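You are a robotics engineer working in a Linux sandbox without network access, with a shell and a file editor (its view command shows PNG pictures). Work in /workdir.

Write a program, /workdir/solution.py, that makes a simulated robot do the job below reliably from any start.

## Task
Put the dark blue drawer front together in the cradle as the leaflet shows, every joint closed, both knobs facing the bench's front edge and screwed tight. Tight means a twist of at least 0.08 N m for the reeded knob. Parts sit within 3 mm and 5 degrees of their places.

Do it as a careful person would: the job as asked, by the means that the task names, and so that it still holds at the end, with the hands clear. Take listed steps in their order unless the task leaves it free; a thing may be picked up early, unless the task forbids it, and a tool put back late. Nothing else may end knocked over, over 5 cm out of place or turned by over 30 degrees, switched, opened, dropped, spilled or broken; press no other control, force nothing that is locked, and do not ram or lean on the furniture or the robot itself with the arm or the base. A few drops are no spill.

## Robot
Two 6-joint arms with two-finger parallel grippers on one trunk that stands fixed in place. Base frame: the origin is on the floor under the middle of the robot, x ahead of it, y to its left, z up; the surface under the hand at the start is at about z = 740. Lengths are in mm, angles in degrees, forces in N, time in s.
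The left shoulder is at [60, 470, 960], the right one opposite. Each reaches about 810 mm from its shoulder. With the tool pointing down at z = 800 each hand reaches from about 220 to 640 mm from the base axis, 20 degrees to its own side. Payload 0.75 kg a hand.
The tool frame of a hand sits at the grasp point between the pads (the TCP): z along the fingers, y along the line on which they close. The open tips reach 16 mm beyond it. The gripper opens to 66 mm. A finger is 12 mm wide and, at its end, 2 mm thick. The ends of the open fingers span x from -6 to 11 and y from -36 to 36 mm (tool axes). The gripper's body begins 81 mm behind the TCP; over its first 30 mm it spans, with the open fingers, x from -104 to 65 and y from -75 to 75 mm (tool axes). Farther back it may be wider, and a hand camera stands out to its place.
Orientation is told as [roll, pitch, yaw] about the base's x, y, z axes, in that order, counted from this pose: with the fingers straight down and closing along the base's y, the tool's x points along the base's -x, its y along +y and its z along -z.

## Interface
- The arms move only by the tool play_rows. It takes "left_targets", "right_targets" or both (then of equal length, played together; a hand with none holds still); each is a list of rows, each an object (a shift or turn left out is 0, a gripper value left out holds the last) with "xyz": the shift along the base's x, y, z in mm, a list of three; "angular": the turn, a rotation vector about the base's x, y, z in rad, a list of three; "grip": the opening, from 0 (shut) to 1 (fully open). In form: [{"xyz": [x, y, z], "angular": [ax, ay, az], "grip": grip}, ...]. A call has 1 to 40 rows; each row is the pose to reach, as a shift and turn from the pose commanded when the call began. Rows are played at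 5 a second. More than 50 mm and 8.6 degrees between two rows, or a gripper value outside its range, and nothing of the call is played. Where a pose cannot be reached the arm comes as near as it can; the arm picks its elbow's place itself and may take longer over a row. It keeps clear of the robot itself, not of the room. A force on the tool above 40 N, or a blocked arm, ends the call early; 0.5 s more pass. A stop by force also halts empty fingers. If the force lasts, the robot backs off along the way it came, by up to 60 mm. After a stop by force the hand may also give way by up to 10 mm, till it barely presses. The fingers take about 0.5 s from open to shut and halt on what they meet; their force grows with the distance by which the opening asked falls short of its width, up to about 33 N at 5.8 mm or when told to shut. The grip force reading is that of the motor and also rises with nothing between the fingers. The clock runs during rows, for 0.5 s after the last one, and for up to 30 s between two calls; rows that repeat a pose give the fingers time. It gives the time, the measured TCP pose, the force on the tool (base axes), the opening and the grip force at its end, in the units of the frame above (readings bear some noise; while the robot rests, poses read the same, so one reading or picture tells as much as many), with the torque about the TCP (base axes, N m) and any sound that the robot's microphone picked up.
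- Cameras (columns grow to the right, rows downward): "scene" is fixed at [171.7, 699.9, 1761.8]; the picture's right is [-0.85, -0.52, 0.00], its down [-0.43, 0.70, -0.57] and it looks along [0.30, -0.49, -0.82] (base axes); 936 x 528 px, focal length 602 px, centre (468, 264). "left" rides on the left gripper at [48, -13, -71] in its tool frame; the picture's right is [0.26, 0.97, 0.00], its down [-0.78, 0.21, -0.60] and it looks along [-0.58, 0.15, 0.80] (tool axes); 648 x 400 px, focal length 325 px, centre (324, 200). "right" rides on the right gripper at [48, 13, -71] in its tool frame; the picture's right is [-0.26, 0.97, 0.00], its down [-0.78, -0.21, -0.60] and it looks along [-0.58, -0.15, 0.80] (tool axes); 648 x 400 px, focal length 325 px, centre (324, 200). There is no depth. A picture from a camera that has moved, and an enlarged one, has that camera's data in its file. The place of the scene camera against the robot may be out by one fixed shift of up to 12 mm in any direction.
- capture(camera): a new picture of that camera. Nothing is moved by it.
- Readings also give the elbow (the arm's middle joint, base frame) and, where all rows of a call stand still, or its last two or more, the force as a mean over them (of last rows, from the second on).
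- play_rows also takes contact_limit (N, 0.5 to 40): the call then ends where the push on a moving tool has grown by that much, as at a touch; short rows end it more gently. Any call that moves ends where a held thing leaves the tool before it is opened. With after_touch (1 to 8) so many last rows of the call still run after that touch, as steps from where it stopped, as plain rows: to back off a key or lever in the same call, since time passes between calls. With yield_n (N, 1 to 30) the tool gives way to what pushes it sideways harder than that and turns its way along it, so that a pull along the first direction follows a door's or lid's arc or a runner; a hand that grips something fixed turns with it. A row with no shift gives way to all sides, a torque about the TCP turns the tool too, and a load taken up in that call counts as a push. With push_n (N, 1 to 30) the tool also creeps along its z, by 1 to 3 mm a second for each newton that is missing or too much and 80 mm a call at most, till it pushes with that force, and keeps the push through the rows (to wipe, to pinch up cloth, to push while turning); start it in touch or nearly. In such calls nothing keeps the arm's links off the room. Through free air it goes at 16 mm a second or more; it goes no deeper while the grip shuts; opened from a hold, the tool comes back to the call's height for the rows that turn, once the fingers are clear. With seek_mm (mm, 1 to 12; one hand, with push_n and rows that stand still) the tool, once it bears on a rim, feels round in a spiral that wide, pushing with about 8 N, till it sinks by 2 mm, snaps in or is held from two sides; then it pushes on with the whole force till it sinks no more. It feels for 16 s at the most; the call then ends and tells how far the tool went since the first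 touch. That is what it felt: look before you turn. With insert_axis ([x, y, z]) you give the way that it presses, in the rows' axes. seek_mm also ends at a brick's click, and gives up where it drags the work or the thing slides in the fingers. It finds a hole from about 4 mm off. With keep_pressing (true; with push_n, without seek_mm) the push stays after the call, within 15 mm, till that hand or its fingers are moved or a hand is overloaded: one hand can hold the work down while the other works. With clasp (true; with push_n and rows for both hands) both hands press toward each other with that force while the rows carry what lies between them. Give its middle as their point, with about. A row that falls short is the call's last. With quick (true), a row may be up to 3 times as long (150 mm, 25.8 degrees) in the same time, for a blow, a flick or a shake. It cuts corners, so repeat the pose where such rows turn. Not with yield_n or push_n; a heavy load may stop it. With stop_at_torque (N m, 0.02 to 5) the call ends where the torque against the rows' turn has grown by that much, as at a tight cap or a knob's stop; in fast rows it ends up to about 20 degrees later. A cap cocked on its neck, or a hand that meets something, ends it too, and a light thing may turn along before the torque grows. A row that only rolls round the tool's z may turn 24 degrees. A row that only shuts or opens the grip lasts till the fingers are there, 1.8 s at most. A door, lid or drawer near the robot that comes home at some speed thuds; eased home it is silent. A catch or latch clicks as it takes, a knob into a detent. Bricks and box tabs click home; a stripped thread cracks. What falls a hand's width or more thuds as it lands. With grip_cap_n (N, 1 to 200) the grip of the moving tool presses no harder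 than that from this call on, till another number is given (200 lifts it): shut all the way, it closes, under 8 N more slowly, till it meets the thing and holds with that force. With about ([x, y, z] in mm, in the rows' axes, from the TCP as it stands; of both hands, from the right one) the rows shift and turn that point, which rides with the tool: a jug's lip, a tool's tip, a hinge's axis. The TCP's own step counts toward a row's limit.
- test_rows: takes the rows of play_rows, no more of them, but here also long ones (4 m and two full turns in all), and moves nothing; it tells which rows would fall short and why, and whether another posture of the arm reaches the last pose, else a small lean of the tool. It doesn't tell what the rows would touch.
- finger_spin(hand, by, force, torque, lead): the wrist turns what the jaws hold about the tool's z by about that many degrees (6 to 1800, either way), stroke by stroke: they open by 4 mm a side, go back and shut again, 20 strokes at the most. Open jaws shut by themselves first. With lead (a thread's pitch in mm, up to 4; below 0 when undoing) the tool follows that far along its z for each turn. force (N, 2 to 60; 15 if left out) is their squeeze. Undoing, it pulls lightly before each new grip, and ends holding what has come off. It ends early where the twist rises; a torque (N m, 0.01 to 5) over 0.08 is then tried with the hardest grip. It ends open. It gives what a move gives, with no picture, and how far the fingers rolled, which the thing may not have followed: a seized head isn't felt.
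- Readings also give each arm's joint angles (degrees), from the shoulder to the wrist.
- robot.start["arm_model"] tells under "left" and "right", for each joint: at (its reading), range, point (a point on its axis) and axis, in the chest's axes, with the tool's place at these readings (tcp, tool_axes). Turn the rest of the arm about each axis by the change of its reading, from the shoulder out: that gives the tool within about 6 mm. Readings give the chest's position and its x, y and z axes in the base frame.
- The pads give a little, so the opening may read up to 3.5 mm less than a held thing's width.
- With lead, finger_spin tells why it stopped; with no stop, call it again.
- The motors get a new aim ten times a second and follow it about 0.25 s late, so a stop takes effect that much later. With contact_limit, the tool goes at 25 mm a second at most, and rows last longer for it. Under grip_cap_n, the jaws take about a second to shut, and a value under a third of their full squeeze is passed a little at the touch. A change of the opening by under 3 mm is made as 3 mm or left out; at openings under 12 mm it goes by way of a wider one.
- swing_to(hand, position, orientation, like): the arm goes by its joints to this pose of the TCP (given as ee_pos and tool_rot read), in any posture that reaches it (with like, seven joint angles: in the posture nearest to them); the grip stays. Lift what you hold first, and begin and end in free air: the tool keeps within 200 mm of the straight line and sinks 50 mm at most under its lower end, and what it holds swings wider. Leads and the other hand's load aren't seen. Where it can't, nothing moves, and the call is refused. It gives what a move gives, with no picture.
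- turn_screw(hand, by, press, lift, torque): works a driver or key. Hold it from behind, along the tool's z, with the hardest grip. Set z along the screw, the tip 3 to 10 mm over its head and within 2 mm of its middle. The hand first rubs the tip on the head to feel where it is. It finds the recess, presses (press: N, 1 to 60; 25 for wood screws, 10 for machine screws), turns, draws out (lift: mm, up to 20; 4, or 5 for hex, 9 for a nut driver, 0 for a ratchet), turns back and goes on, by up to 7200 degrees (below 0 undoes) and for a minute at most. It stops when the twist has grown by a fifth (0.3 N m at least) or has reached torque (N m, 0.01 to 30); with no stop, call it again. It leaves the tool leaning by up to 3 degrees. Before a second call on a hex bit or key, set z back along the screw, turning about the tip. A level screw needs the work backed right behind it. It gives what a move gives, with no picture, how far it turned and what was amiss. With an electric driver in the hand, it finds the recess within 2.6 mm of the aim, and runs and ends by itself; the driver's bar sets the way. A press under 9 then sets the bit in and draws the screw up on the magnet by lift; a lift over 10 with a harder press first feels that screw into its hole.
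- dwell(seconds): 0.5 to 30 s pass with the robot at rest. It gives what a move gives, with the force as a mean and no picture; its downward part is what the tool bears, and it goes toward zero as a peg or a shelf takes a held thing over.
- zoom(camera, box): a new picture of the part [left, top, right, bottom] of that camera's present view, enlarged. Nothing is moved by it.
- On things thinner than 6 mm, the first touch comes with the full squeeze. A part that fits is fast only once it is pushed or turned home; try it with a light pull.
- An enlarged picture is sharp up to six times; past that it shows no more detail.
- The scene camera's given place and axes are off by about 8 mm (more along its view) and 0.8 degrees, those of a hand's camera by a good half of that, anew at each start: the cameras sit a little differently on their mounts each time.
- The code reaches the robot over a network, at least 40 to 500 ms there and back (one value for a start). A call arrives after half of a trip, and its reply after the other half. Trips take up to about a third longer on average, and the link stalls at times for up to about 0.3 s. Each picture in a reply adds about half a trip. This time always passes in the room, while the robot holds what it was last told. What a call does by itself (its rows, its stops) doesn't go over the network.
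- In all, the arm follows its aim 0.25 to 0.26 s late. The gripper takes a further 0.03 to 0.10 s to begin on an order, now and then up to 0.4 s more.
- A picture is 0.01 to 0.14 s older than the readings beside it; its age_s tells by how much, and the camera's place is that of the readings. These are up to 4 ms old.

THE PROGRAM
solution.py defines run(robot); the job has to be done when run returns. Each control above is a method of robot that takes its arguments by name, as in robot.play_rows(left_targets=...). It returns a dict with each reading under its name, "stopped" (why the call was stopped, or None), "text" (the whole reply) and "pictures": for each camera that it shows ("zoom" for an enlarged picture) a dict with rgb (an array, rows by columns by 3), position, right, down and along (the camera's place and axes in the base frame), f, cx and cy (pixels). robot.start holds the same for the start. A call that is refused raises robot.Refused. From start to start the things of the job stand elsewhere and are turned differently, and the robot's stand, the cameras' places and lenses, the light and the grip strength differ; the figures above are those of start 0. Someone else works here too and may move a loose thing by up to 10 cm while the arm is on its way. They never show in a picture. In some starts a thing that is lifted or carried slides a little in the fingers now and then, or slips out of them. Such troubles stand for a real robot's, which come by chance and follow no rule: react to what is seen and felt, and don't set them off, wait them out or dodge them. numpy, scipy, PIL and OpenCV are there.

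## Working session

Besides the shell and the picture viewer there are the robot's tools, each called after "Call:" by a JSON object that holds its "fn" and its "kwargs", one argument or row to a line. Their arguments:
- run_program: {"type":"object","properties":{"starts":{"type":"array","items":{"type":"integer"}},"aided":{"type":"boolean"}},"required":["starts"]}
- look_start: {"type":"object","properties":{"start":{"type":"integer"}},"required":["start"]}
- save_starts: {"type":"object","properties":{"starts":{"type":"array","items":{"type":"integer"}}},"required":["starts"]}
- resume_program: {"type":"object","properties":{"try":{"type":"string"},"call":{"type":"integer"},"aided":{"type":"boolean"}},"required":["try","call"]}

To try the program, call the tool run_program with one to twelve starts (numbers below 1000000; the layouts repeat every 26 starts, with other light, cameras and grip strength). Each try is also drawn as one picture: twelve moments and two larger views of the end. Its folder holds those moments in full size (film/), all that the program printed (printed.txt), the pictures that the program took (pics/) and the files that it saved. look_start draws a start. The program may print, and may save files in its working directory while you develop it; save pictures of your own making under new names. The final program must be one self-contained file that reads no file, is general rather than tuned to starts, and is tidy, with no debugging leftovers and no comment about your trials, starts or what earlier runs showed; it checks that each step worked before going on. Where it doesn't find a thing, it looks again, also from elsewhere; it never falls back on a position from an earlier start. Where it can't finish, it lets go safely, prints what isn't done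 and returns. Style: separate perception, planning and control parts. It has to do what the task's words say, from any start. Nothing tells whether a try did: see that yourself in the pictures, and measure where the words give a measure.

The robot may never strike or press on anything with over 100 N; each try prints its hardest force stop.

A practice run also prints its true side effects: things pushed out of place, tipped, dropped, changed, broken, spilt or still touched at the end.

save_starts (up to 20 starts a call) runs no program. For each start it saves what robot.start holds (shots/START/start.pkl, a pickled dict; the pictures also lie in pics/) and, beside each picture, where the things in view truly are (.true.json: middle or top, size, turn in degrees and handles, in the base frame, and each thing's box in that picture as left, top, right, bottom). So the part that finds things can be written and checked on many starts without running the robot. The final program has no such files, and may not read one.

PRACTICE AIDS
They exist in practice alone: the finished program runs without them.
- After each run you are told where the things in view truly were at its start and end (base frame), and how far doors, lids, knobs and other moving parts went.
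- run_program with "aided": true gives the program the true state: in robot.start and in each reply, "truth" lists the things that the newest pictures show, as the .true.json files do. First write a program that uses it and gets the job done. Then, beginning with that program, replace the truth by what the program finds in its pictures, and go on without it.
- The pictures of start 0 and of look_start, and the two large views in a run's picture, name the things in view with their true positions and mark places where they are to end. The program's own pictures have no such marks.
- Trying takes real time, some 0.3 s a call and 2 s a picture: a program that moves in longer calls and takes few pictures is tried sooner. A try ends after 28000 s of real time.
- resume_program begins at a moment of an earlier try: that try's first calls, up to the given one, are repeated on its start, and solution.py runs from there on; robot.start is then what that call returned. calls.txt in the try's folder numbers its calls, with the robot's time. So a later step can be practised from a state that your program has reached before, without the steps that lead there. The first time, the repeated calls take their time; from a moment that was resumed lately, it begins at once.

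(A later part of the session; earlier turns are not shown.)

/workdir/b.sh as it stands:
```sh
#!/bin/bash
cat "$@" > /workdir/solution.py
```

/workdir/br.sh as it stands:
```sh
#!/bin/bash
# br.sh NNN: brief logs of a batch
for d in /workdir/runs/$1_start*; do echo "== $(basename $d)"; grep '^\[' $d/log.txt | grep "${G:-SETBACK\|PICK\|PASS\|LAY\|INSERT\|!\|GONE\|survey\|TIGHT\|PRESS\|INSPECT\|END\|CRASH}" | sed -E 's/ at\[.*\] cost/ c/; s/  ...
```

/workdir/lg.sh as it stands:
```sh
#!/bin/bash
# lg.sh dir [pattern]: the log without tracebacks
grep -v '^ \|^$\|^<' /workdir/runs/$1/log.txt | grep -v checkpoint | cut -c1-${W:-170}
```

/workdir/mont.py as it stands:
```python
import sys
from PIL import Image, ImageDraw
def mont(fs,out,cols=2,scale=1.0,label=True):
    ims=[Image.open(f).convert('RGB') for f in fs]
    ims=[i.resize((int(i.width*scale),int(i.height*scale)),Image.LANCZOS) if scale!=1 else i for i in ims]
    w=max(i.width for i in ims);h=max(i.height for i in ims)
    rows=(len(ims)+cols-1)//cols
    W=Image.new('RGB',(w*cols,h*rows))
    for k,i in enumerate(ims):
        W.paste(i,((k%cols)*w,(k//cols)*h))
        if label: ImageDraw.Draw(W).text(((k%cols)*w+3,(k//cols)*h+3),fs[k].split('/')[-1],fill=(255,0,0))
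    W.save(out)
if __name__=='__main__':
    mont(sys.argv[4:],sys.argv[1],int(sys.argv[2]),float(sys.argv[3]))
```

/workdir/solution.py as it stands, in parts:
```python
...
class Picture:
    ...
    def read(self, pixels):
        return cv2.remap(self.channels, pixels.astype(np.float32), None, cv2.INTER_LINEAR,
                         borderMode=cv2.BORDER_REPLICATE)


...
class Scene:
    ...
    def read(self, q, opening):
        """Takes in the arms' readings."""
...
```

```bash
cd /workdir && sed -i 's/SETBACK\\|PICK/SETBACK\\|RESEAT\\|STEADY\\|PICK/' br.sh && ./b.sh dev/[a-z]_*.py && python3 -c "import ast;ast.parse(open('solution.py').read())"
```

```text
(no output)
```

Call:
{"fn": "run_program", "kwargs": {
  "starts": [10,13,9],
  "aided": true
}}

```text
start 10: the program ran to its end; ended at 1126 s after 782 calls; force stops 0; side effects: none; picture: runs/019_start10/film.png
truly, at the start (base frame, mm): frame rail middle [398.0, 28.0, 762.0], turned -91.0 degrees; frame rail middle [320.0, 26.0, 750.0], turned -86.0 degrees; frame stile middle [312.0, 314.0, 750.0], turned 5.0 degrees; frame muntin middle [398.0, 296.0, 750.0], turned -10.0 degrees; frame stile middle [521.0, 289.0, 750.0], turned 19.0 degrees; infill panel middle [365.0, -313.0, 764.0], turned -90.0 degrees; infill panel middle [565.0, -81.0, 757.0], turned -49.0 degrees; reeded knob middle [467.0, 447.0, 754.0], turned -78.0 degrees; reeded knob middle [345.0, -447.0, 754.0], turned 9.0 degrees; leaflet middle [722.0, 370.0, 873.0], turned -98.0 degrees
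truly, at the end (base frame, mm): frame rail middle [472.0, -9.0, 774.0], turned -90.0 degrees; frame rail middle [471.0, -10.0, 920.0], turned -90.0 degrees; frame stile middle [471.0, -167.0, 847.0], turned 90.0 degrees; frame muntin middle [471.0, -10.0, 847.0], turned 90.0 degrees; frame stile middle [471.0, 148.0, 847.0], turned -90.0 degrees; infill panel middle [465.0, -88.0, 846.0], turned -90.0 degrees; infill panel middle [465.0, 70.0, 846.0], turned -90.0 degrees; reeded knob middle [453.0, 70.0, 846.0], turned -89.0 degrees; reeded knob middle [453.0, -88.0, 846.0], turned 89.0 degrees
Setback: the panel isn't where it should be
The drawer front is done.

start 13: the program ran to its end; ended at 1346 s after 1045 calls; force stops 0; side effects: none; picture: runs/019_start13/film.png
truly, at the start (base frame, mm): frame rail middle [399.0, -107.0, 762.0], turned -89.0 degrees; frame rail middle [315.0, -156.0, 750.0], turned -92.0 degrees; frame stile middle [334.0, 197.0, 750.0], turned 3.0 degrees; frame muntin middle [403.0, 238.0, 750.0], turned 0.0 degrees; frame stile middle [515.0, 206.0, 750.0], turned -16.0 degrees; infill panel middle [476.0, -563.0, 750.0], turned 161.0 degrees; infill panel middle [572.0, -278.0, 756.0], turned 80.0 degrees; reeded knob middle [472.0, 333.0, 754.0], turned 50.0 degrees; reeded knob middle [446.0, -351.0, 754.0], turned 110.0 degrees; leaflet middle [711.0, 207.0, 873.0], turned -99.0 degrees
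truly, at the end (base frame, mm): frame rail middle [472.0, -110.0, 774.0], turned -90.0 degrees; frame rail middle [467.0, -109.0, 920.0], turned -90.0 degrees; frame stile middle [470.0, -267.0, 847.0], turned 90.0 degrees; frame muntin middle [470.0, -110.0, 847.0], turned 90.0 degrees; frame stile middle [470.0, 48.0, 847.0], turned -90.0 degrees; infill panel middle [464.0, -188.0, 846.0], turned -90.0 degrees; infill panel middle [464.0, -31.0, 846.0], turned 90.0 degrees; reeded knob middle [451.0, -31.0, 845.0], turned -85.0 degrees; reeded knob middle [451.0, -188.0, 845.0], turned -88.0 degrees
Setback: the left stile won't go in
Setback: the left stile won't go in
Setback: there is no way for the right arm
Setback: there is no way for the right arm
Setback: there is no way for the right arm
Not done: right stile, muntin, left panel, top rail, left knob, right knob

start 9: the program ran to its end; ended at 1094 s after 701 calls; force stops 3, the hardest at 40 N; side effects: none; picture: runs/019_start9/film.png
truly, at the start (base frame, mm): frame rail middle [395.0, 163.0, 762.0], turned 91.0 degrees; frame rail middle [327.0, 151.0, 750.0], turned -89.0 degrees; frame stile middle [315.0, 439.0, 750.0], turned 7.0 degrees; frame muntin middle [395.0, 437.0, 750.0], turned -1.0 degrees; frame stile middle [477.0, 463.0, 750.0], turned -2.0 degrees; infill panel middle [400.0, -155.0, 764.0], turned -118.0 degrees; infill panel middle [580.0, -102.0, 759.0], turned 8.0 degrees; reeded knob middle [337.0, 638.0, 754.0], turned -62.0 degrees; reeded knob middle [451.0, -320.0, 754.0], turned 112.0 degrees; leaflet middle [632.0, 497.0, 873.0], turned -91.0 degrees
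truly, at the end (base frame, mm): frame rail middle [471.0, 140.0, 775.0], turned -90.0 degrees; frame rail middle [493.0, 117.0, 797.0], turned -89.0 degrees; frame stile middle [464.0, -18.0, 847.0], turned 90.0 degrees; frame muntin middle [464.0, 140.0, 848.0], turned -90.0 degrees; frame stile middle [464.0, 297.0, 847.0], turned -90.0 degrees; infill panel middle [458.0, 62.0, 846.0], turned -90.0 degrees; infill panel middle [458.0, 218.0, 846.0], turned -90.0 degrees; reeded knob middle [446.0, 218.0, 844.0], turned -154.0 degrees; reeded knob middle [445.0, 62.0, 844.0], turned -86.0 degrees; leaflet middle [636.0, 497.0, 873.0], turned -90.0 degrees
Setback: the arm was stopped: stopped in row 3 (left hand): the force on the tool passed its limit at 40 N (the readings are from after the stop); the commanded pose is now the measured one
Setback: the rail isn't where it should be
Setback: the rail isn't where it should be
Setback: the rail isn't where it should be
Setback: the rail isn't where it should be
Setback: the rail isn't where it should be
Setback: the rail isn't where it should be
Not done: right knob
```

```bash
cd /workdir && W=190 ./br.sh 019
```

```text
== 019_start10
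[11 10] survey tied 8 of 8 [] 5s
[18 33] PICK panel 19 right w5 c 7.2 None
[31 48] LAY panel 19 [ 455.2 -504.9  744. ] cost 0.9
[32 54]   ! play_rows stopped in row 13 (right hand): the held thing left the tool; the commanded pose is now the measured one | stopped in row 13 (right hand): the held thing left the tool;
[32 54] SETBACK Lost("the panel isn't where it should be") ['fill', 'clear_away', 'move_aside', 'lay_down', 'travel', 'follow']
[46 76] survey tied 8 of 8 [] 1s
[47 78] PICK panel 66 right w5 c 6.3 None
[55 89] LAY panel 66 [ 489.7 -472.8  744. ] cost 0.9
[65 106] PICK rail 14 left w20 c 1.3 bottom rail
[74 120] INSERT bottom rail left cost 0.5
[106 152] PICK upright 28 left w45 c 0.3 left stile
[114 166] INSERT left stile left cost 0.2
[138 195] PICK upright 34 left w45 c 1.9 right stile
[148 209] PASS upright 34 w20 c 0.3 [403.2 -24.  862.4]
[166 243] INSERT right stile right cost 0.0
[194 269] PICK upright 39 left w45 c 0.6 muntin
[202 283] INSERT muntin left cost 0.3
[231 317] PICK panel 49 right w5 c 0.2 right panel
[240 335] INSERT right panel right cost 0.1
[281 384] PICK panel 66 right w5 c 1.8 left panel
[291 402] INSERT left panel right cost 0.5
[344 461] PICK rail 7 right w45 c 3.4 top rail
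[352 477] PASS rail 7 w20 c 1.5 [354.9 107.7 885.9]
[366 493] INSERT top rail left cost 0.0
[409 533] PICK knob 53 right w30 c 0.6 right knob
[419 552] INSERT right knob right cost 0.5
[464 594] TIGHTEN right knob
[465 599] STEADY left w20 c 0.9
[531 721] TIGHT True
[542 741] INSPECT [] [-0.3  0.7 -0.6] [ 0.2  1.5 -1.5] [-1.1  1.   0. ] [ 0.1  1.6 -0.4] [ 0.2  1.4 -1.5] [-0.4  0.7 -1.4] [ 0.5  1.4 -0.5] [-1.7  2.1 -0.6]
[543 743] PICK knob 57 left w30 c 0.6 left knob
[552 757] INSERT left knob left cost 0.5
[585 806] TIGHTEN left knob
[586 813] STEADY right w20 c 1.3
[638 924] TIGHT True
[651 948] INSPECT ['top rail', 'left knob'] [-0.8 -0.8  0.6] [-1.3 -1.   0.5] [-1.6 -0.9 -0.2] [-1.  -1.1  0.8] [-1.2 -0.1 -0. ] [-0.8 -1.4 -1.1] [-1.7 -1.9  0.3] [-1.6 -2.3 -1. ] [-1.9 -0. 
[652 950] RESEAT top rail
[684 1001] INSPECT ['right stile', 'muntin', 'top rail'] [-0.3 -0.3  1.2] [-0.1 -0.1  1. ] [-2.5 -0.8  0.8] [-3.   0.5  2.3] [-1.5  1.4  0.4] [-1.5 -0.9 -0.9] [-5.1 -1.1  0.6] [-2.2 -0.  -0.
[685 1002] RESEAT top rail
[719 1046] INSPECT ['left stile', 'right stile', 'muntin', 'left panel', 'top rail', 'left knob', 'right knob'] [-0.8  0.2  1.3] [-2.6  0.8  1. ] [-2.7  0.7  1.6] [-2.5  1.8  1.7] [-2.1  2.3
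[720 1048] RESEAT top rail
[749 1083] INSPECT ['muntin', 'left panel', 'top rail', 'left knob', 'right knob'] [-0.5  0.3  0.9] [-1.9  0.6  0.7] [-2.2  0.8  1.2] [-2.6  1.8  1.2] [-2.1  2.7  0.4] [-1.4  0.1 -0.9] [-4.8
[750 1085] RESEAT top rail
[779 1116] INSPECT [] [-0.3  0.1  0.1] [-1.  -0.  -0.2] [-0.9 -0.6  0.4] [-0.8  1.  -0.9] [-0.5  2.   0. ] [ 0.1 -0.5 -1.1] [-1.6 -0.1  0.3] [-0.4  0.7 -0.6] [-0.8  0.7 -0.6]
[782 1126] END The drawer front is done.
== 019_start13
[11 10] survey tied 8 of 8 [] 9s
[18 34] PICK rail 46 right w20 c 0.2 bottom rail
[28 53] INSERT bottom rail right cost 0.1
[53 76] PICK upright 26 left w45 c 0.3 left stile
[62 93] INSERT left stile left cost 0.1
[143 153] SETBACK Setback("the left stile won't go in") ['fill', 'deliver', 'insert', 'fit', 'enter']
[143 153] INSERT left stile left cost 0.1
[222 199] SETBACK Setback("the left stile won't go in") ['deliver', 'insert', 'fit', 'enter']
[222 199] INSERT left stile left cost 0.0
[330 281] survey tied 8 of 8 [] 1s
[331 283] PICK upright 32 left w45 c 1.8 right stile
[341 296] PASS upright 32 w20 c 0.3 [341.   30.5 864.9]
[355 320] INSERT right stile right cost 0.0
[383 351] PICK upright 19 left w45 c 1.8 muntin
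[392 367] PASS upright 19 w20 c 0.3 [355.4  89.8 867.3]
[394 374] SETBACK Setback('there is no way for the right arm') ['fill', 'deliver', 'pass_on', 'travel']
[395 375] PASS upright 19 w20 c 0.4 [369.1  81.8 885.5]
[397 378] SETBACK Setback('there is no way for the right arm') ['deliver', 'pass_on', 'travel']
[398 379] PASS upright 19 w20 c 0.3 [349.9  32.8 860. ]
[400 382] SETBACK Setback('there is no way for the right arm') ['deliver', 'pass_on', 'travel']
[401 383] LAY upright 19 [378.9 213.4 750. ] cost 0.4
[424 415] survey tied 8 of 8 [] 1s
[425 417] PICK upright 19 left w45 c 1.9 muntin
[433 428] PASS upright 19 w20 c 0.3 [354.6 -18.7 876.6]
[448 455] INSERT muntin right cost 0.0
[476 482] PICK panel 69 right w5 c 0.1 right panel
[484 498] INSERT right panel right cost 0.1
[530 545] PICK panel 59 right w5 c 1.1 left panel
[538 560] INSERT left panel right cost 0.2
[584 613] PICK rail 42 left w45 c 4.1 top rail
[593 633] PASS rail 42 w20 c 0.2 [348.7  51.2 876.9]
[607 656] INSERT top rail right cost 0.0
[647 693] PICK knob 73 right w30 c 0.8 right knob
[656 712] INSERT right knob right cost 0.1
[679 743] TIGHTEN right knob
[680 748] STEADY left w20 c 1.6
[740 867] TIGHT True
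[751 886] INSPECT [] [ 0.9  0.7 -0.8] [ 1.2  1.1 -0.9] [-0.3  0.9 -0.1] [ 0.7  1.2 -0.9] [ 2.   1.  -2.1] [ 1.1  0.4 -1.8] [-0.4  0.9 -0.1] [ 0.1  1.9 -1.8]
[752 887] PICK knob 53 left w30 c 6.0 left knob
[762 902] LAY knob 53 [334.8  49.  740. ] cost 1.6
[772 917] PICK knob 53 right w30 c 1.3 left knob
[781 933] INSERT left knob right cost 1.1
[804 965] TIGHTEN left knob
[805 970] STEADY left w20 c 0.5
[874 1103] TIGHT True
[885 1124] INSPECT ['left stile', 'right stile', 'muntin', 'left panel', 'top rail', 'left knob', 'right knob'] [-0.4  0.  -0.2] [-3.5  0.2  0.8] [-3.4  0.4 -0.3] [-3.6 -0.6 -0.8] [-3.3  1.4
[886 1126] RESEAT top rail
[916 1164] INSPECT ['left stile', 'right stile', 'muntin', 'left panel', 'top rail', 'left knob', 'right knob'] [-0.6 -0.3  0.6] [-2.4 -1.3  0.8] [-3.3  0.5 -0.4] [-4.7 -1.4  0.1] [-2.8  1. 
[917 1166] RESEAT top rail
[947 1206] INSPECT ['left stile', 'right stile', 'muntin', 'top rail', 'right knob'] [-0.3  0.1  0.1] [-2.8  0.5  0.7] [-2.7  0.3 -0.9] [-2.9 -0.8 -0.6] [-1.8  1.2 -1.6] [-2.  -0.3 -1.1] [-6
[948 1207] RESEAT top rail
[979 1246] INSPECT ['right stile', 'left panel', 'top rail', 'left knob', 'right knob'] [-0.5 -0.   0.4] [-1.1  0.9  0.7] [-2.8  0.2 -0.2] [-2.3 -0.  -0.1] [-2.6  1.1 -1. ] [-2.  -0.6 -1. ] 
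[980 1247] RESEAT top rail
[1010 1287] INSPECT ['top rail', 'right knob'] [-0.1 -0.3  0.1] [-1.   0.2  0.3] [-2.2  0.2 -0. ] [-1.6 -0.  -0. ] [-1.6  0.7 -1.5] [-1.3 -0.6 -1.1] [-4.7 -0.1  0. ] [-1.7 -0.  -1.7] [-2.   
[1011 1289] RESEAT top rail
[1042 1335] INSPECT ['right stile', 'muntin', 'left panel', 'top rail', 'left knob', 'right knob'] [-0.9 -0.   0.8] [-2.5 -0.1  0.1] [-3.1  0.3 -0.5] [-2.7  0.2 -0.3] [-2.9  1.3 -1. ] [-2.5 
[1045 1346] END Not done: right stile, muntin, left panel, top rail, left knob, right knob
== 019_start9
[11 11] survey tied 8 of 8 [] 5s
[16 27] PICK rail 14 left w20 c 0.2 bottom rail
[24 39] INSERT bottom rail left cost 0.1
[51 71] PICK upright 28 left w45 c 0.4 left stile
[59 86] INSERT left stile left cost 0.2
[87 119] PICK upright 21 left w45 c 0.8 right stile
[95 131] INSERT right stile left cost 0.5
[135 183] PICK upright 34 left w45 c 0.3 muntin
[144 201] INSERT muntin left cost 0.0
[174 237] PICK panel 46 right w5 c 0.6 right panel
[182 250] INSERT right panel right cost 0.4
[217 300] PICK panel 49 right w5 c 3.1 left panel
[227 323] PASS panel 49 w8 c 1.1 [372.9 -64.  866.3]
[242 349] INSERT left panel left cost 0.7
[277 400] PICK rail 7 right w45 c 4.1 top rail
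[286 415] PASS rail 7 w20 c 0.2 [358.4  73.6 909.1]
[300 431] INSERT top rail left cost 0.0
[342 478] PICK knob 40 left w30 c 0.2 left knob
[350 494] INSERT left knob left cost 0.1
[377 534] TIGHTEN left knob
[378 541] STEADY right w20 c 2.0
[437 662] TIGHT True
[449 685] INSPECT [] [ 0.2  0.1 -0.3] [ 0.6 -0.1 -0.1] [0.8 0.4 0. ] [0.3 0.  0.1] [ 1.   0.9 -0.9] [ 1.7  0.1 -1.4] [-0.3 -0.7  0.3] [ 0.3  0.7 -1.1]
[450 686] PICK knob 53 right w30 c 6.0 right knob
[460 698] LAY knob 53 [305.4 -33.5 740. ] cost 1.1
[470 715] PICK knob 53 left w30 c 0.8 right knob
[479 732] INSERT right knob left cost 0.6
[501 763] TIGHTEN right knob
[502 770] STEADY right w20 c 0.9
[554 857] TIGHT False
[569 877] TIGHT False
[594 914] TIGHT False
[612 938] TIGHT False
[613 944]   ! play_rows stopped in row 11 (left hand): the arm was blocked (hand on something outside); the commanded pose is now the measured one | stops so far: 1 stopped in row 11 (left h
[614 944]   ! play_rows stopped in row 1 (left hand): the force on the tool passed its limit at 40 N (the readings are from after the stop); the commanded pose is now the measured one | stop
[618 949]   ! play_rows stopped in row 3 (left hand): the force on the tool passed its limit at 40 N (the readings are from after the stop); the commanded pose is now the measured one | stop
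[619 950]   ! play_rows stopped in row 1 (left hand): the force on the tool passed its limit at 40 N (the readings are from after the stop); the commanded pose is now the measured one | stop
[628 963] SETBACK Setback('the arm was stopped: stopped in row 3 (left hand): the force on the tool passed its limit at 40 N (th ['tighten', 'screw', 'centre_on', 'settle', 'glide', 'follow'
[632 972] SETBACK Lost("the rail isn't where it should be") ['inspect', 'expect']
[646 995] survey tied 3 of 8 [] 2s
[651 1006] SETBACK Lost("the rail isn't where it should be") ['inspect', 'expect']
[656 1015] SETBACK Lost("the rail isn't where it should be") ['inspect', 'expect']
[670 1035] survey tied 3 of 8 [] 2s
[675 1047] SETBACK Lost("the rail isn't where it should be") ['inspect', 'expect']
[680 1054] SETBACK Lost("the rail isn't where it should be") ['inspect', 'expect']
[694 1073] survey tied 3 of 8 [] 1s
[699 1084] SETBACK Lost("the rail isn't where it should be") ['inspect', 'expect']
[701 1094] END Not done: right knob
```

View /workdir/runs/019_start9/film.png

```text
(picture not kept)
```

```bash
cd /workdir && W=210 ./lg.sh 019_start9 | awk -F'[][ ]' '$2>=501 && $2<=632' | sed -E 's/true \[.*\] F other/Fo/' | cut -c1-170
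```

```text
[501 763] TIGHTEN right knob
[502 770] STEADY right w20 at[  0. 158. -14.] z[ 0.  -0.3  0.9] x[0.  0.9 0.3] cost 0.9
[505 774]     look rail 7 d0.5/0.2 98/109 126/128   ERR [ 4.5 -2.8 -0.9]
[508 776]     look rail 7 d0.1/0.0 118/127 100/108 100/108   ERR [ 4.7 -2.8 -1. ]
[514 784]   steady miss [-0.1 -0.6 -1.6] F [2.9, 6.5, 18.1]
[515 784]     look knob 53 d0.6/0.4 38/42 43/46   ERR [-2.  -1.   0.4]
[518 787]     look knob 53 d0.7/0.5 49/49 54/64 56/64   ERR [-1.2 -0.6  1.1]
[520 790]     lift 4.4..4.8 aside 0.3 [-4.6 -0.1  0.2] rot [ 0.1 -0.2  0.7] lean -0.2 F 
[520 790]   knob lift 4.6 at [-4.4  0.3 -0.7] Fo [1.8, 7.1, 18.
[521 794]   twist [(39.0, 166), (0, 10)] 8 0.10 29.4 [446.0, 64.0, 858.6]
[523 796]     look knob 53 d2.0/0.4 43/43 65/69   ERR [ 0.2 -1.7  1. ]
[525 798]     lift 3.8..4.2 aside 2.1 [-4.  -2.   0.2] rot [0.1 0.  1. ] lean -0.9 F 
[525 798]   knob lift 4.0 at [-4.5 -1.6 -0.8] Fo [1.0, 6.0, 17.
[526 803]   twist [(39.0, 163), (0, 7)] 8 0.03 28.6 [444.3, 61.6, 857.3]
[527 808]   twist [(39.0, 163), (0, 7)] 8 0.03 29.4 [444.6, 61.6, 856.9]
[528 812]   twist [(39.0, 163), (0, 7)] 8 0.06 29.1 [444.3, 61.7, 857.0]
[529 818]   twist [(39.0, 163), (0, 7)] 8 0.03 29.1 [444.6, 61.7, 856.9]
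[530 823]   twist [(39.0, 163), (0, 7)] 8 0.04 29.4 [444.8, 61.5, 856.5]
[532 824]     look knob 53 d2.1/0.3 46/46 72/74   ERR [ 0.3 -1.9  1.9]
[534 827]     lift 1.8..2.1 aside 2.3 [-1.9 -2.3 -0. ] rot [ 0.1 -0.1  0.7] lean -0.8 F 
[534 827]   knob lift 1.9 at [-2.4 -1.9 -1. ] Fo [-2.2, 3.3, 15
[535 832]   twist [(39.0, 166), (0, 4)] 8 0.02 29.1 [446.7, 61.1, 857.6]
[537 833]     look knob 53 d0.3/0.4 44/44 68/70   ERR [ 0.5 -2.8  1.9]
[539 835]     lift 1.6..1.7 aside 2.4 [-1.6 -2.3 -0.1] rot [ 0.2 -0.1  0.3] lean -0.7 F 
[539 835]   knob lift 1.6 at [-1.9 -1.9 -1. ] Fo [-1.1, 3.5, 15
[540 841]   twist [(39.0, 165), (0, 3)] 8 0.43 29.1 [446.4, 63.0, 857.6]
[542 842]     look knob 53 d0.7/0.2 44/44 71/75   ERR [ 1.4 -2.4  1.8]
[544 844]     lift 1.0..1.1 aside 2.0 [-1.  -2.  -0.1] rot [ 0.1 -0.1  0.2] lean -0.9 F 
[544 844]   knob lift 1.0 at [-1.5 -1.5 -1. ] Fo [-1.0, 3.3, 16
[545 847]   twist [(39.0, 164)] 200 -0.04 39.2 [446.3, 59.4, 854.9]
[546 848]   twist [(0, 163)] 200 0.08 28.6 [446.6, 60.5, 854.3]
[547 849]   twist [(0, 162)] 200 0.08 28.6 [446.5, 60.6, 854.2]
[548 850]   twist [(0, 161)] 200 0.03 28.6 [446.5, 60.7, 854.1]
[549 851]   twist [(0, 160)] 200 0.07 28.6 [446.6, 60.8, 853.9]
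[550 852]   twist [(0, 159)] 200 0.09 28.6 [446.6, 60.8, 854.0]
[551 854]   twist [(0, 158)] 200 0.08 28.6 [446.6, 61.0, 853.8]
[552 855]   twist [(0, 157)] 200 0.08 28.6 [446.5, 60.9, 853.8]
[553 856]   twist [(0, 156)] 200 0.07 28.6 [446.5, 61.0, 853.7]
[554 857]   twist [(0, 155)] 200 0.05 28.6 [446.4, 61.0, 853.7]
[554 857] TIGHT False
[555 861]   twist [(39.0, 164), (0, 2)] 8 0.44 29.1 [446.5, 61.6, 856.7]
[557 862]     look knob 53 d0.5/0.2 45/45 74/77   ERR [ 0.7 -2.8  1.8]
[559 864]     lift 0.5..0.7 aside 2.4 [-0.6 -2.3 -0.1] rot [ 0.2 -0.2  0.3] lean -0.8 F 
[559 864]   knob lift 0.6 at [-0.9 -1.9 -1. ] Fo [-1.2, 4.1, 15
[560 867]   twist [(39.0, 164)] 200 -0.04 39.2 [446.1, 62.2, 854.9]
[561 868]   twist [(0, 163)] 200 0.06 28.6 [446.2, 62.2, 855.1]
[562 869]   twist [(0, 161)] 200 0.04 28.6 [446.2, 62.4, 855.1]
[563 870]   twist [(0, 160)] 200 0.10 28.6 [446.2, 62.5, 855.1]
[564 871]   twist [(0, 159)] 200 0.09 28.6 [446.3, 62.6, 855.3]
[565 872]   twist [(0, 158)] 200 0.06 28.6 [446.3, 62.7, 855.4]
[566 874]   twist [(0, 157)] 200 0.04 28.6 [446.4, 63.0, 855.5]
[567 875]   twist [(0, 156)] 200 -0.01 28.6 [446.4, 63.1, 855.6]
[568 876]   twist [(0, 155)] 200 0.06 28.6 [446.4, 63.1, 855.7]
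[569 877]   twist [(0, 154)] 200 0.04 28.6 [446.4, 63.3, 855.8]
[569 877] TIGHT False
[570 881]   twist [(39.0, 164), (0, 2)] 8 0.07 29.4 [446.5, 63.0, 858.0]
[571 886]   twist [(39.0, 164), (0, 2)] 8 0.02 28.8 [446.7, 62.5, 858.3]
[573 887]     look knob 53 d1.6/0.5 45/45 70/72   ERR [-1.  -2.1  1.5]
[576 890]     lift 0.8..1.0 aside 1.0 [-0.9 -0.8 -0.5] rot [ 0.2 -0.5 -0. ] lean -0.4 F 
[576 890]   knob lift 0.9 at [-0.3 -0.4 -1.3] Fo [0.0, 3.5, 15.
[577 895]   twist [(39.0, 162), (0, 0)] 8 0.34 29.4 [447.9, 62.9, 857.3]
[579 897]     look knob 53 d0.4/0.4 47/47 73/74   ERR [-1.  -2.   1.4]
[584 902]     lift 1.0..1.3 aside 0.9 [-1.2 -0.6 -0.5] rot [ 0.3 -0.5  0.3] lean -0.5 F 
[584 902]   knob lift 1.2 at [-0.1 -0.2 -1.4] Fo [-0.8, 3.1, 16
[585 904]   twist [(39.0, 166)] 200 -0.04 39.5 [446.8, 60.7, 849.9]
[586 906]   twist [(0, 165)] 200 0.05 27.2 [446.7, 60.7, 849.6]
[587 907]   twist [(0, 164)] 200 0.02 27.2 [446.8, 60.7, 849.6]
[588 908]   twist [(0, 163)] 200 0.03 27.2 [446.8, 60.6, 849.6]
[589 909]   twist [(0, 162)] 200 0.02 27.2 [446.8, 60.6, 849.5]
[590 910]   twist [(0, 161)] 200 0.04 27.2 [446.8, 60.6, 849.5]
[591 911]   twist [(0, 160)] 200 0.03 27.2 [446.8, 60.6, 849.4]
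[592 912]   twist [(0, 159)] 200 0.09 27.2 [446.8, 60.6, 849.4]
[593 913]   twist [(0, 158)] 200 0.04 27.2 [446.8, 60.6, 849.4]
[594 914]   twist [(0, 156)] 200 0.07 27.2 [446.8, 60.5, 849.4]
[594 914] TIGHT False
[595 918]   twist [(39.0, 166), (0, -2)] 8 1.20 27.4 [452.1, 61.5, 857.0]
[597 920]     look knob 53 d0.7/0.4 37/37 73/75   ERR [-1.9 -0.7  0.6]
[602 925]     lift 1.2..1.5 aside 1.4 [-1.3 -1.3 -0.4] rot [ 0.3 -0.2  0.7] lean -0.6 F 
[602 925]   knob lift 1.3 at [-0.2 -0.8 -1.3] Fo [4.1, 8.5, 18.
[603 927]   twist [(39.0, 162)] 200 -0.06 39.2 [442.0, 60.8, 846.4]
[604 929]   twist [(0, 161)] 200 0.06 0.0 [441.1, 60.0, 841.9]
[605 930]   twist [(0, 160)] 200 0.02 0.0 [441.1, 60.0, 841.8]
[606 931]   twist [(0, 159)] 200 0.04 0.0 [441.1, 60.0, 841.8]
[607 932]   twist [(0, 158)] 200 0.06 0.0 [441.1, 60.0, 841.7]
[608 934]   twist [(0, 157)] 200 0.02 0.0 [441.1, 60.0, 841.6]
[609 935]   twist [(0, 155)] 200 0.04 0.0 [441.1, 60.1, 841.6]
[610 936]   twist [(0, 154)] 200 0.03 0.0 [441.1, 60.1, 841.6]
[611 937]   twist [(0, 153)] 200 0.05 0.0 [441.1, 60.1, 841.5]
[612 938]   twist [(0, 152)] 200 0.04 0.0 [441.1, 60.1, 841.4]
[612 938] TIGHT False
[613 944]   ! play_rows stopped in row 11 (left hand): the arm was blocked (hand on something outside); the commanded pose is now the measured one | stops so far: 1 stopp
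[613 944]   twist [(39.0, 162), (0, 0)] 8 -0.01 0.0 [441.8, 59.4, 846.2]
[614 944]   ! play_rows stopped in row 1 (left hand): the force on the tool passed its limit at 40 N (the readings are from after the stop); the commanded pose is now the
[615 944]     look knob 53 d13.2/2.6 41/53 4/63 46/60   ERR [  9.7 -13.1  18.4]
[618 949]   ! play_rows stopped in row 3 (left hand): the force on the tool passed its limit at 40 N (the readings are from after the stop); the commanded pose is now the
[619 950]   ! play_rows stopped in row 1 (left hand): the force on the tool passed its limit at 40 N (the readings are from after the stop); the commanded pose is now the
[628 963] SETBACK Setback('the arm was stopped: stopped in row 3 (left hand): the force on the tool passed its limit at 40 N (th ['tighten', 'screw', 'centre_on', 'settle
[632 972]     look rail 7 d2.4/1.1 140/200 4/62 1/57 5/105 5/96 8/52 6/101 3/57 3/94 LOST  ERR [ 6.6 -3.9 71.4]
[632 972] SETBACK Lost("the rail isn't where it should be") ['inspect', 'expect']
```

```bash
cd /workdir && ls runs/019_start9/film/ && ls runs/019_start9/ | grep -v '^look' | head -40 && cat exp/off.py exp/q1.py && grep -n "" runs/019_start9/calls.txt | sed -n '592,604p' | cut -c1-400
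```

```text
00_0s.png
01_32s.png
02_86s.png
03_131s.png
04_193s.png
05_311s.png
06_449s.png
07_698s.png
08_823s.png
09_963s.png
10_1035s.png
11_1094s.png
calls.txt
film
film.png
log.txt
pics
printed.txt
solution.py
state0016_t26.70.pkl
state0051_t70.90.pkl
state0087_t118.70.pkl
state0135_t182.60.pkl
state0174_t236.90.pkl
state0217_t300.50.pkl
state0277_t400.30.pkl
state0342_t477.80.pkl
state0377_t534.00.pkl
state0445_t673.30.pkl
state0450_t686.50.pkl
state0470_t715.00.pkl
state0501_t763.30.pkl
state0628_t963.40.pkl
state0633_t974.40.pkl
state0647_t999.10.pkl
state0652_t1008.10.pkl
state0657_t1017.50.pkl
state0671_t1038.80.pkl
state0676_t1049.80.pkl
state0681_t1056.70.pkl
state0695_t1076.10.pkl
survey0011.pkl
survey0646.pkl
survey0670.pkl
survey0694.pkl
import os,sys,pickle,json,time,glob
for f in sorted(glob.glob('/workdir/'+os.environ.get('DEV','dev')+'/[a-y]_*.py')): exec(compile(open(f).read(),f,'exec'))
np.set_printoptions(precision=2,suppress=True,linewidth=190)
def overlay_k(rgb,E,shift=None,k=1,gam=0.7):
    im=cv2.resize((255*(rgb/255.)**gam).astype(np.uint8),None,fx=k,fy=k,interpolation=cv2.INTER_CUBIC)
    for e in E:
        sh=np.zeros_like(e.pixels) if shift is None else shift
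        if hasattr(e,'offsets'): w,t=e.misfit(sh,np.full(len(sh),1.5))
        else: t=np.ones(len(sh))
        for u,n,tt,f in zip(e.pixels+sh,e.normal,t,e.firm):
            c=((0,255,0) if f else (0,220,255)) if tt>0.2 else (255,0,0)
            a=((u+0.5)*k-0.5); tn=np.array([n[1],-n[0]])*2*k
            cv2.line(im,tuple((16*(a-tn)).astype(int).tolist()),tuple((16*(a+tn)).astype(int).tolist()),c,1,cv2.LINE_AA,4)
    return im
def sheet(ims,cols,path='/tmp/a.png'):
    h=max(i.shape[0] for i in ims); w=max(i.shape[1] for i in ims)
    W=np.zeros((h*((len(ims)+cols-1)//cols),w*cols,3),np.uint8)
    for k,i in enumerate(ims): W[k//cols*h:k//cols*h+i.shape[0],k%cols*w:k%cols*w+i.shape[1]]=i
    cv2.imwrite(path,W[...,::-1])
def truth(s):
    th={}
    for f in glob.glob(f'/workdir/shots/{s%26}/pics/*.true.json'):
        for t in json.load(open(f))['things']: th[(t['name'],tuple(t['centre']))]=t
    return [t for t in th.values() if t['name']!='leaflet']
def compare(S,s):
    tr=truth(s); o=[]
    for t in S.things:
        T=S.pose(t); c=apply(T,(t.kind.probes.min(0)+t.kind.probes.max(0))/2)
        if t.family=='cradle': o.append('cradle %s %.1f'%(T[:2,3].round(1),np.degrees(np.arctan2(T[1,0],T[0,0])))); continue
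        m=min(tr,key=lambda x:np.linalg.norm(x['centre']-c)); o.append('%s/%s%s'%(t.family[:2],m['name'].split()[-1][:2],(c-m['centre']).round(0).astype(int)))
    return ' '.join(o)
def readq(r): return {h:joint_angles(h,tool_reading(r,h)) for h in SIDE},{h:r[h+'_grip_width'] for h in SIDE}

def load(path):
    """scene, views, extra of a stashed look or survey"""
    S,V,X=loads(open(path,'rb').read()); d=os.path.dirname(path)
    calls=[int(l.split()[0]) for l in open(d+'/calls.txt') if 'capture' in l or 'zoom' in l]
    files=dict(zip(calls[::-1],sorted(glob.glob(d+'/pics/*.png'))[::-1]))
    for v in V:
        f=[files[v.picture.call]]
        rgb=cv2.imread(f[0])[...,::-1]; p=Picture(dict(v.picture.info,rgb=rgb),v.picture.balance); p.rgb=rgb; p.info=v.picture.info; p.call=v.picture.call; v.picture=p
    return S,V,X
# what would the job do next from a checkpoint (no motion; picks are taken as done)
import sys; sys.path.insert(0,'/workdir/exp')
from off import *
class Stop(Exception): pass
def stop(name,fmt):
    def f(self,*a): print('  ',name,fmt(self,*a)); raise Stop
    setattr(Fitter if hasattr(Fitter,name) else Job,name,f)
stop('lay_down',lambda s,t,o:(t.name,o.pose[:3,3].round(),'cost %.1f'%o.cost)); stop('insert',lambda s,sl,t,o:(sl.title,t.holder,'%.1f'%o.cost))
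stop('pass_on',lambda s,t,o:(t.name,'%.1f'%o.cost)); stop('survey',lambda s:''); stop('reseat',lambda s,sl:sl.title); stop('inspect',lambda s:'')
def tight(self,slot,rail):
    a,b=screwing(self.space(),slot,rail.thing,self.scene.pose(self.scene.cradle)); return slot.title,a and (a.arm.hand,'%.1f'%a.cost,(a.at.q/DEG).round()),b and (gd(b.grasp),'%.1f'%b.cost)
stop('tighten',tight)
def pick(self,t,o):
    print('   pick',t.name,self.scene.pose(t)[:3,3].round(),o.arm.hand,gd(o.grasp),'%.1f'%o.cost); S=self.scene; t.holder,t.grasp=o.arm.hand,o.grasp; S.attach(t,S.tools[t.holder],o.grasp.hold,spread(1,1))
Fitter.pick=pick
Job.advance=Job.advance.__closure__[1].cell_contents if False else Job.advance
G['checkpoint']=lambda job:None
import off; off.checkpoint=lambda job:None
for a in sys.argv[1:]:
    s,n=a.split('/'); f=glob.glob('/workdir/runs/%s_start%s/state%s*'%(os.environ.get('RUN','018'),s,n))[0]; job=upgrade(loads(open(f,'rb').read())); job.failures=0; job.stale=False
    if os.environ.get('BARE'):
        for t in job.scene.loose():
            if t.kind is not PANEL: pass
        job.bare[BenchMap.cells(np.array([[280.,0]]))[0,0]:BenchMap.cells(np.array([[420.,0]]))[0,0],200:330]=1
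    print(a,[t.name for t in job.scene.things if t.holder]); t0=time.time()
    try: job.advance()
    except Stop: pass
    except Setback as e: print('   SETBACK',e)
    print('   %.1fs'%(time.time()-t0))
592:592 912.2 s play_rows
593:593 913.3 s play_rows
594:594 914.4 s play_rows
595:595 918.5 s play_rows
596:596 919.8 s play_rows
597:597 920.0 s capture
598:598 921.2 s play_rows
599:599 922.1 s play_rows
600:600 923.0 s play_rows
601:601 923.9 s play_rows
602:602 924.8 s play_rows
603:603 927.1 s play_rows
604:604 929.0 s play_rows
```

```bash
cd /workdir/runs/019_start9 && python3 ../../mont.py /tmp/a.png 3 0.8 look0532.jpg look0542.jpg look0557.jpg look0579.jpg look0597.jpg look0615.jpg
```

```text
(no output)
```

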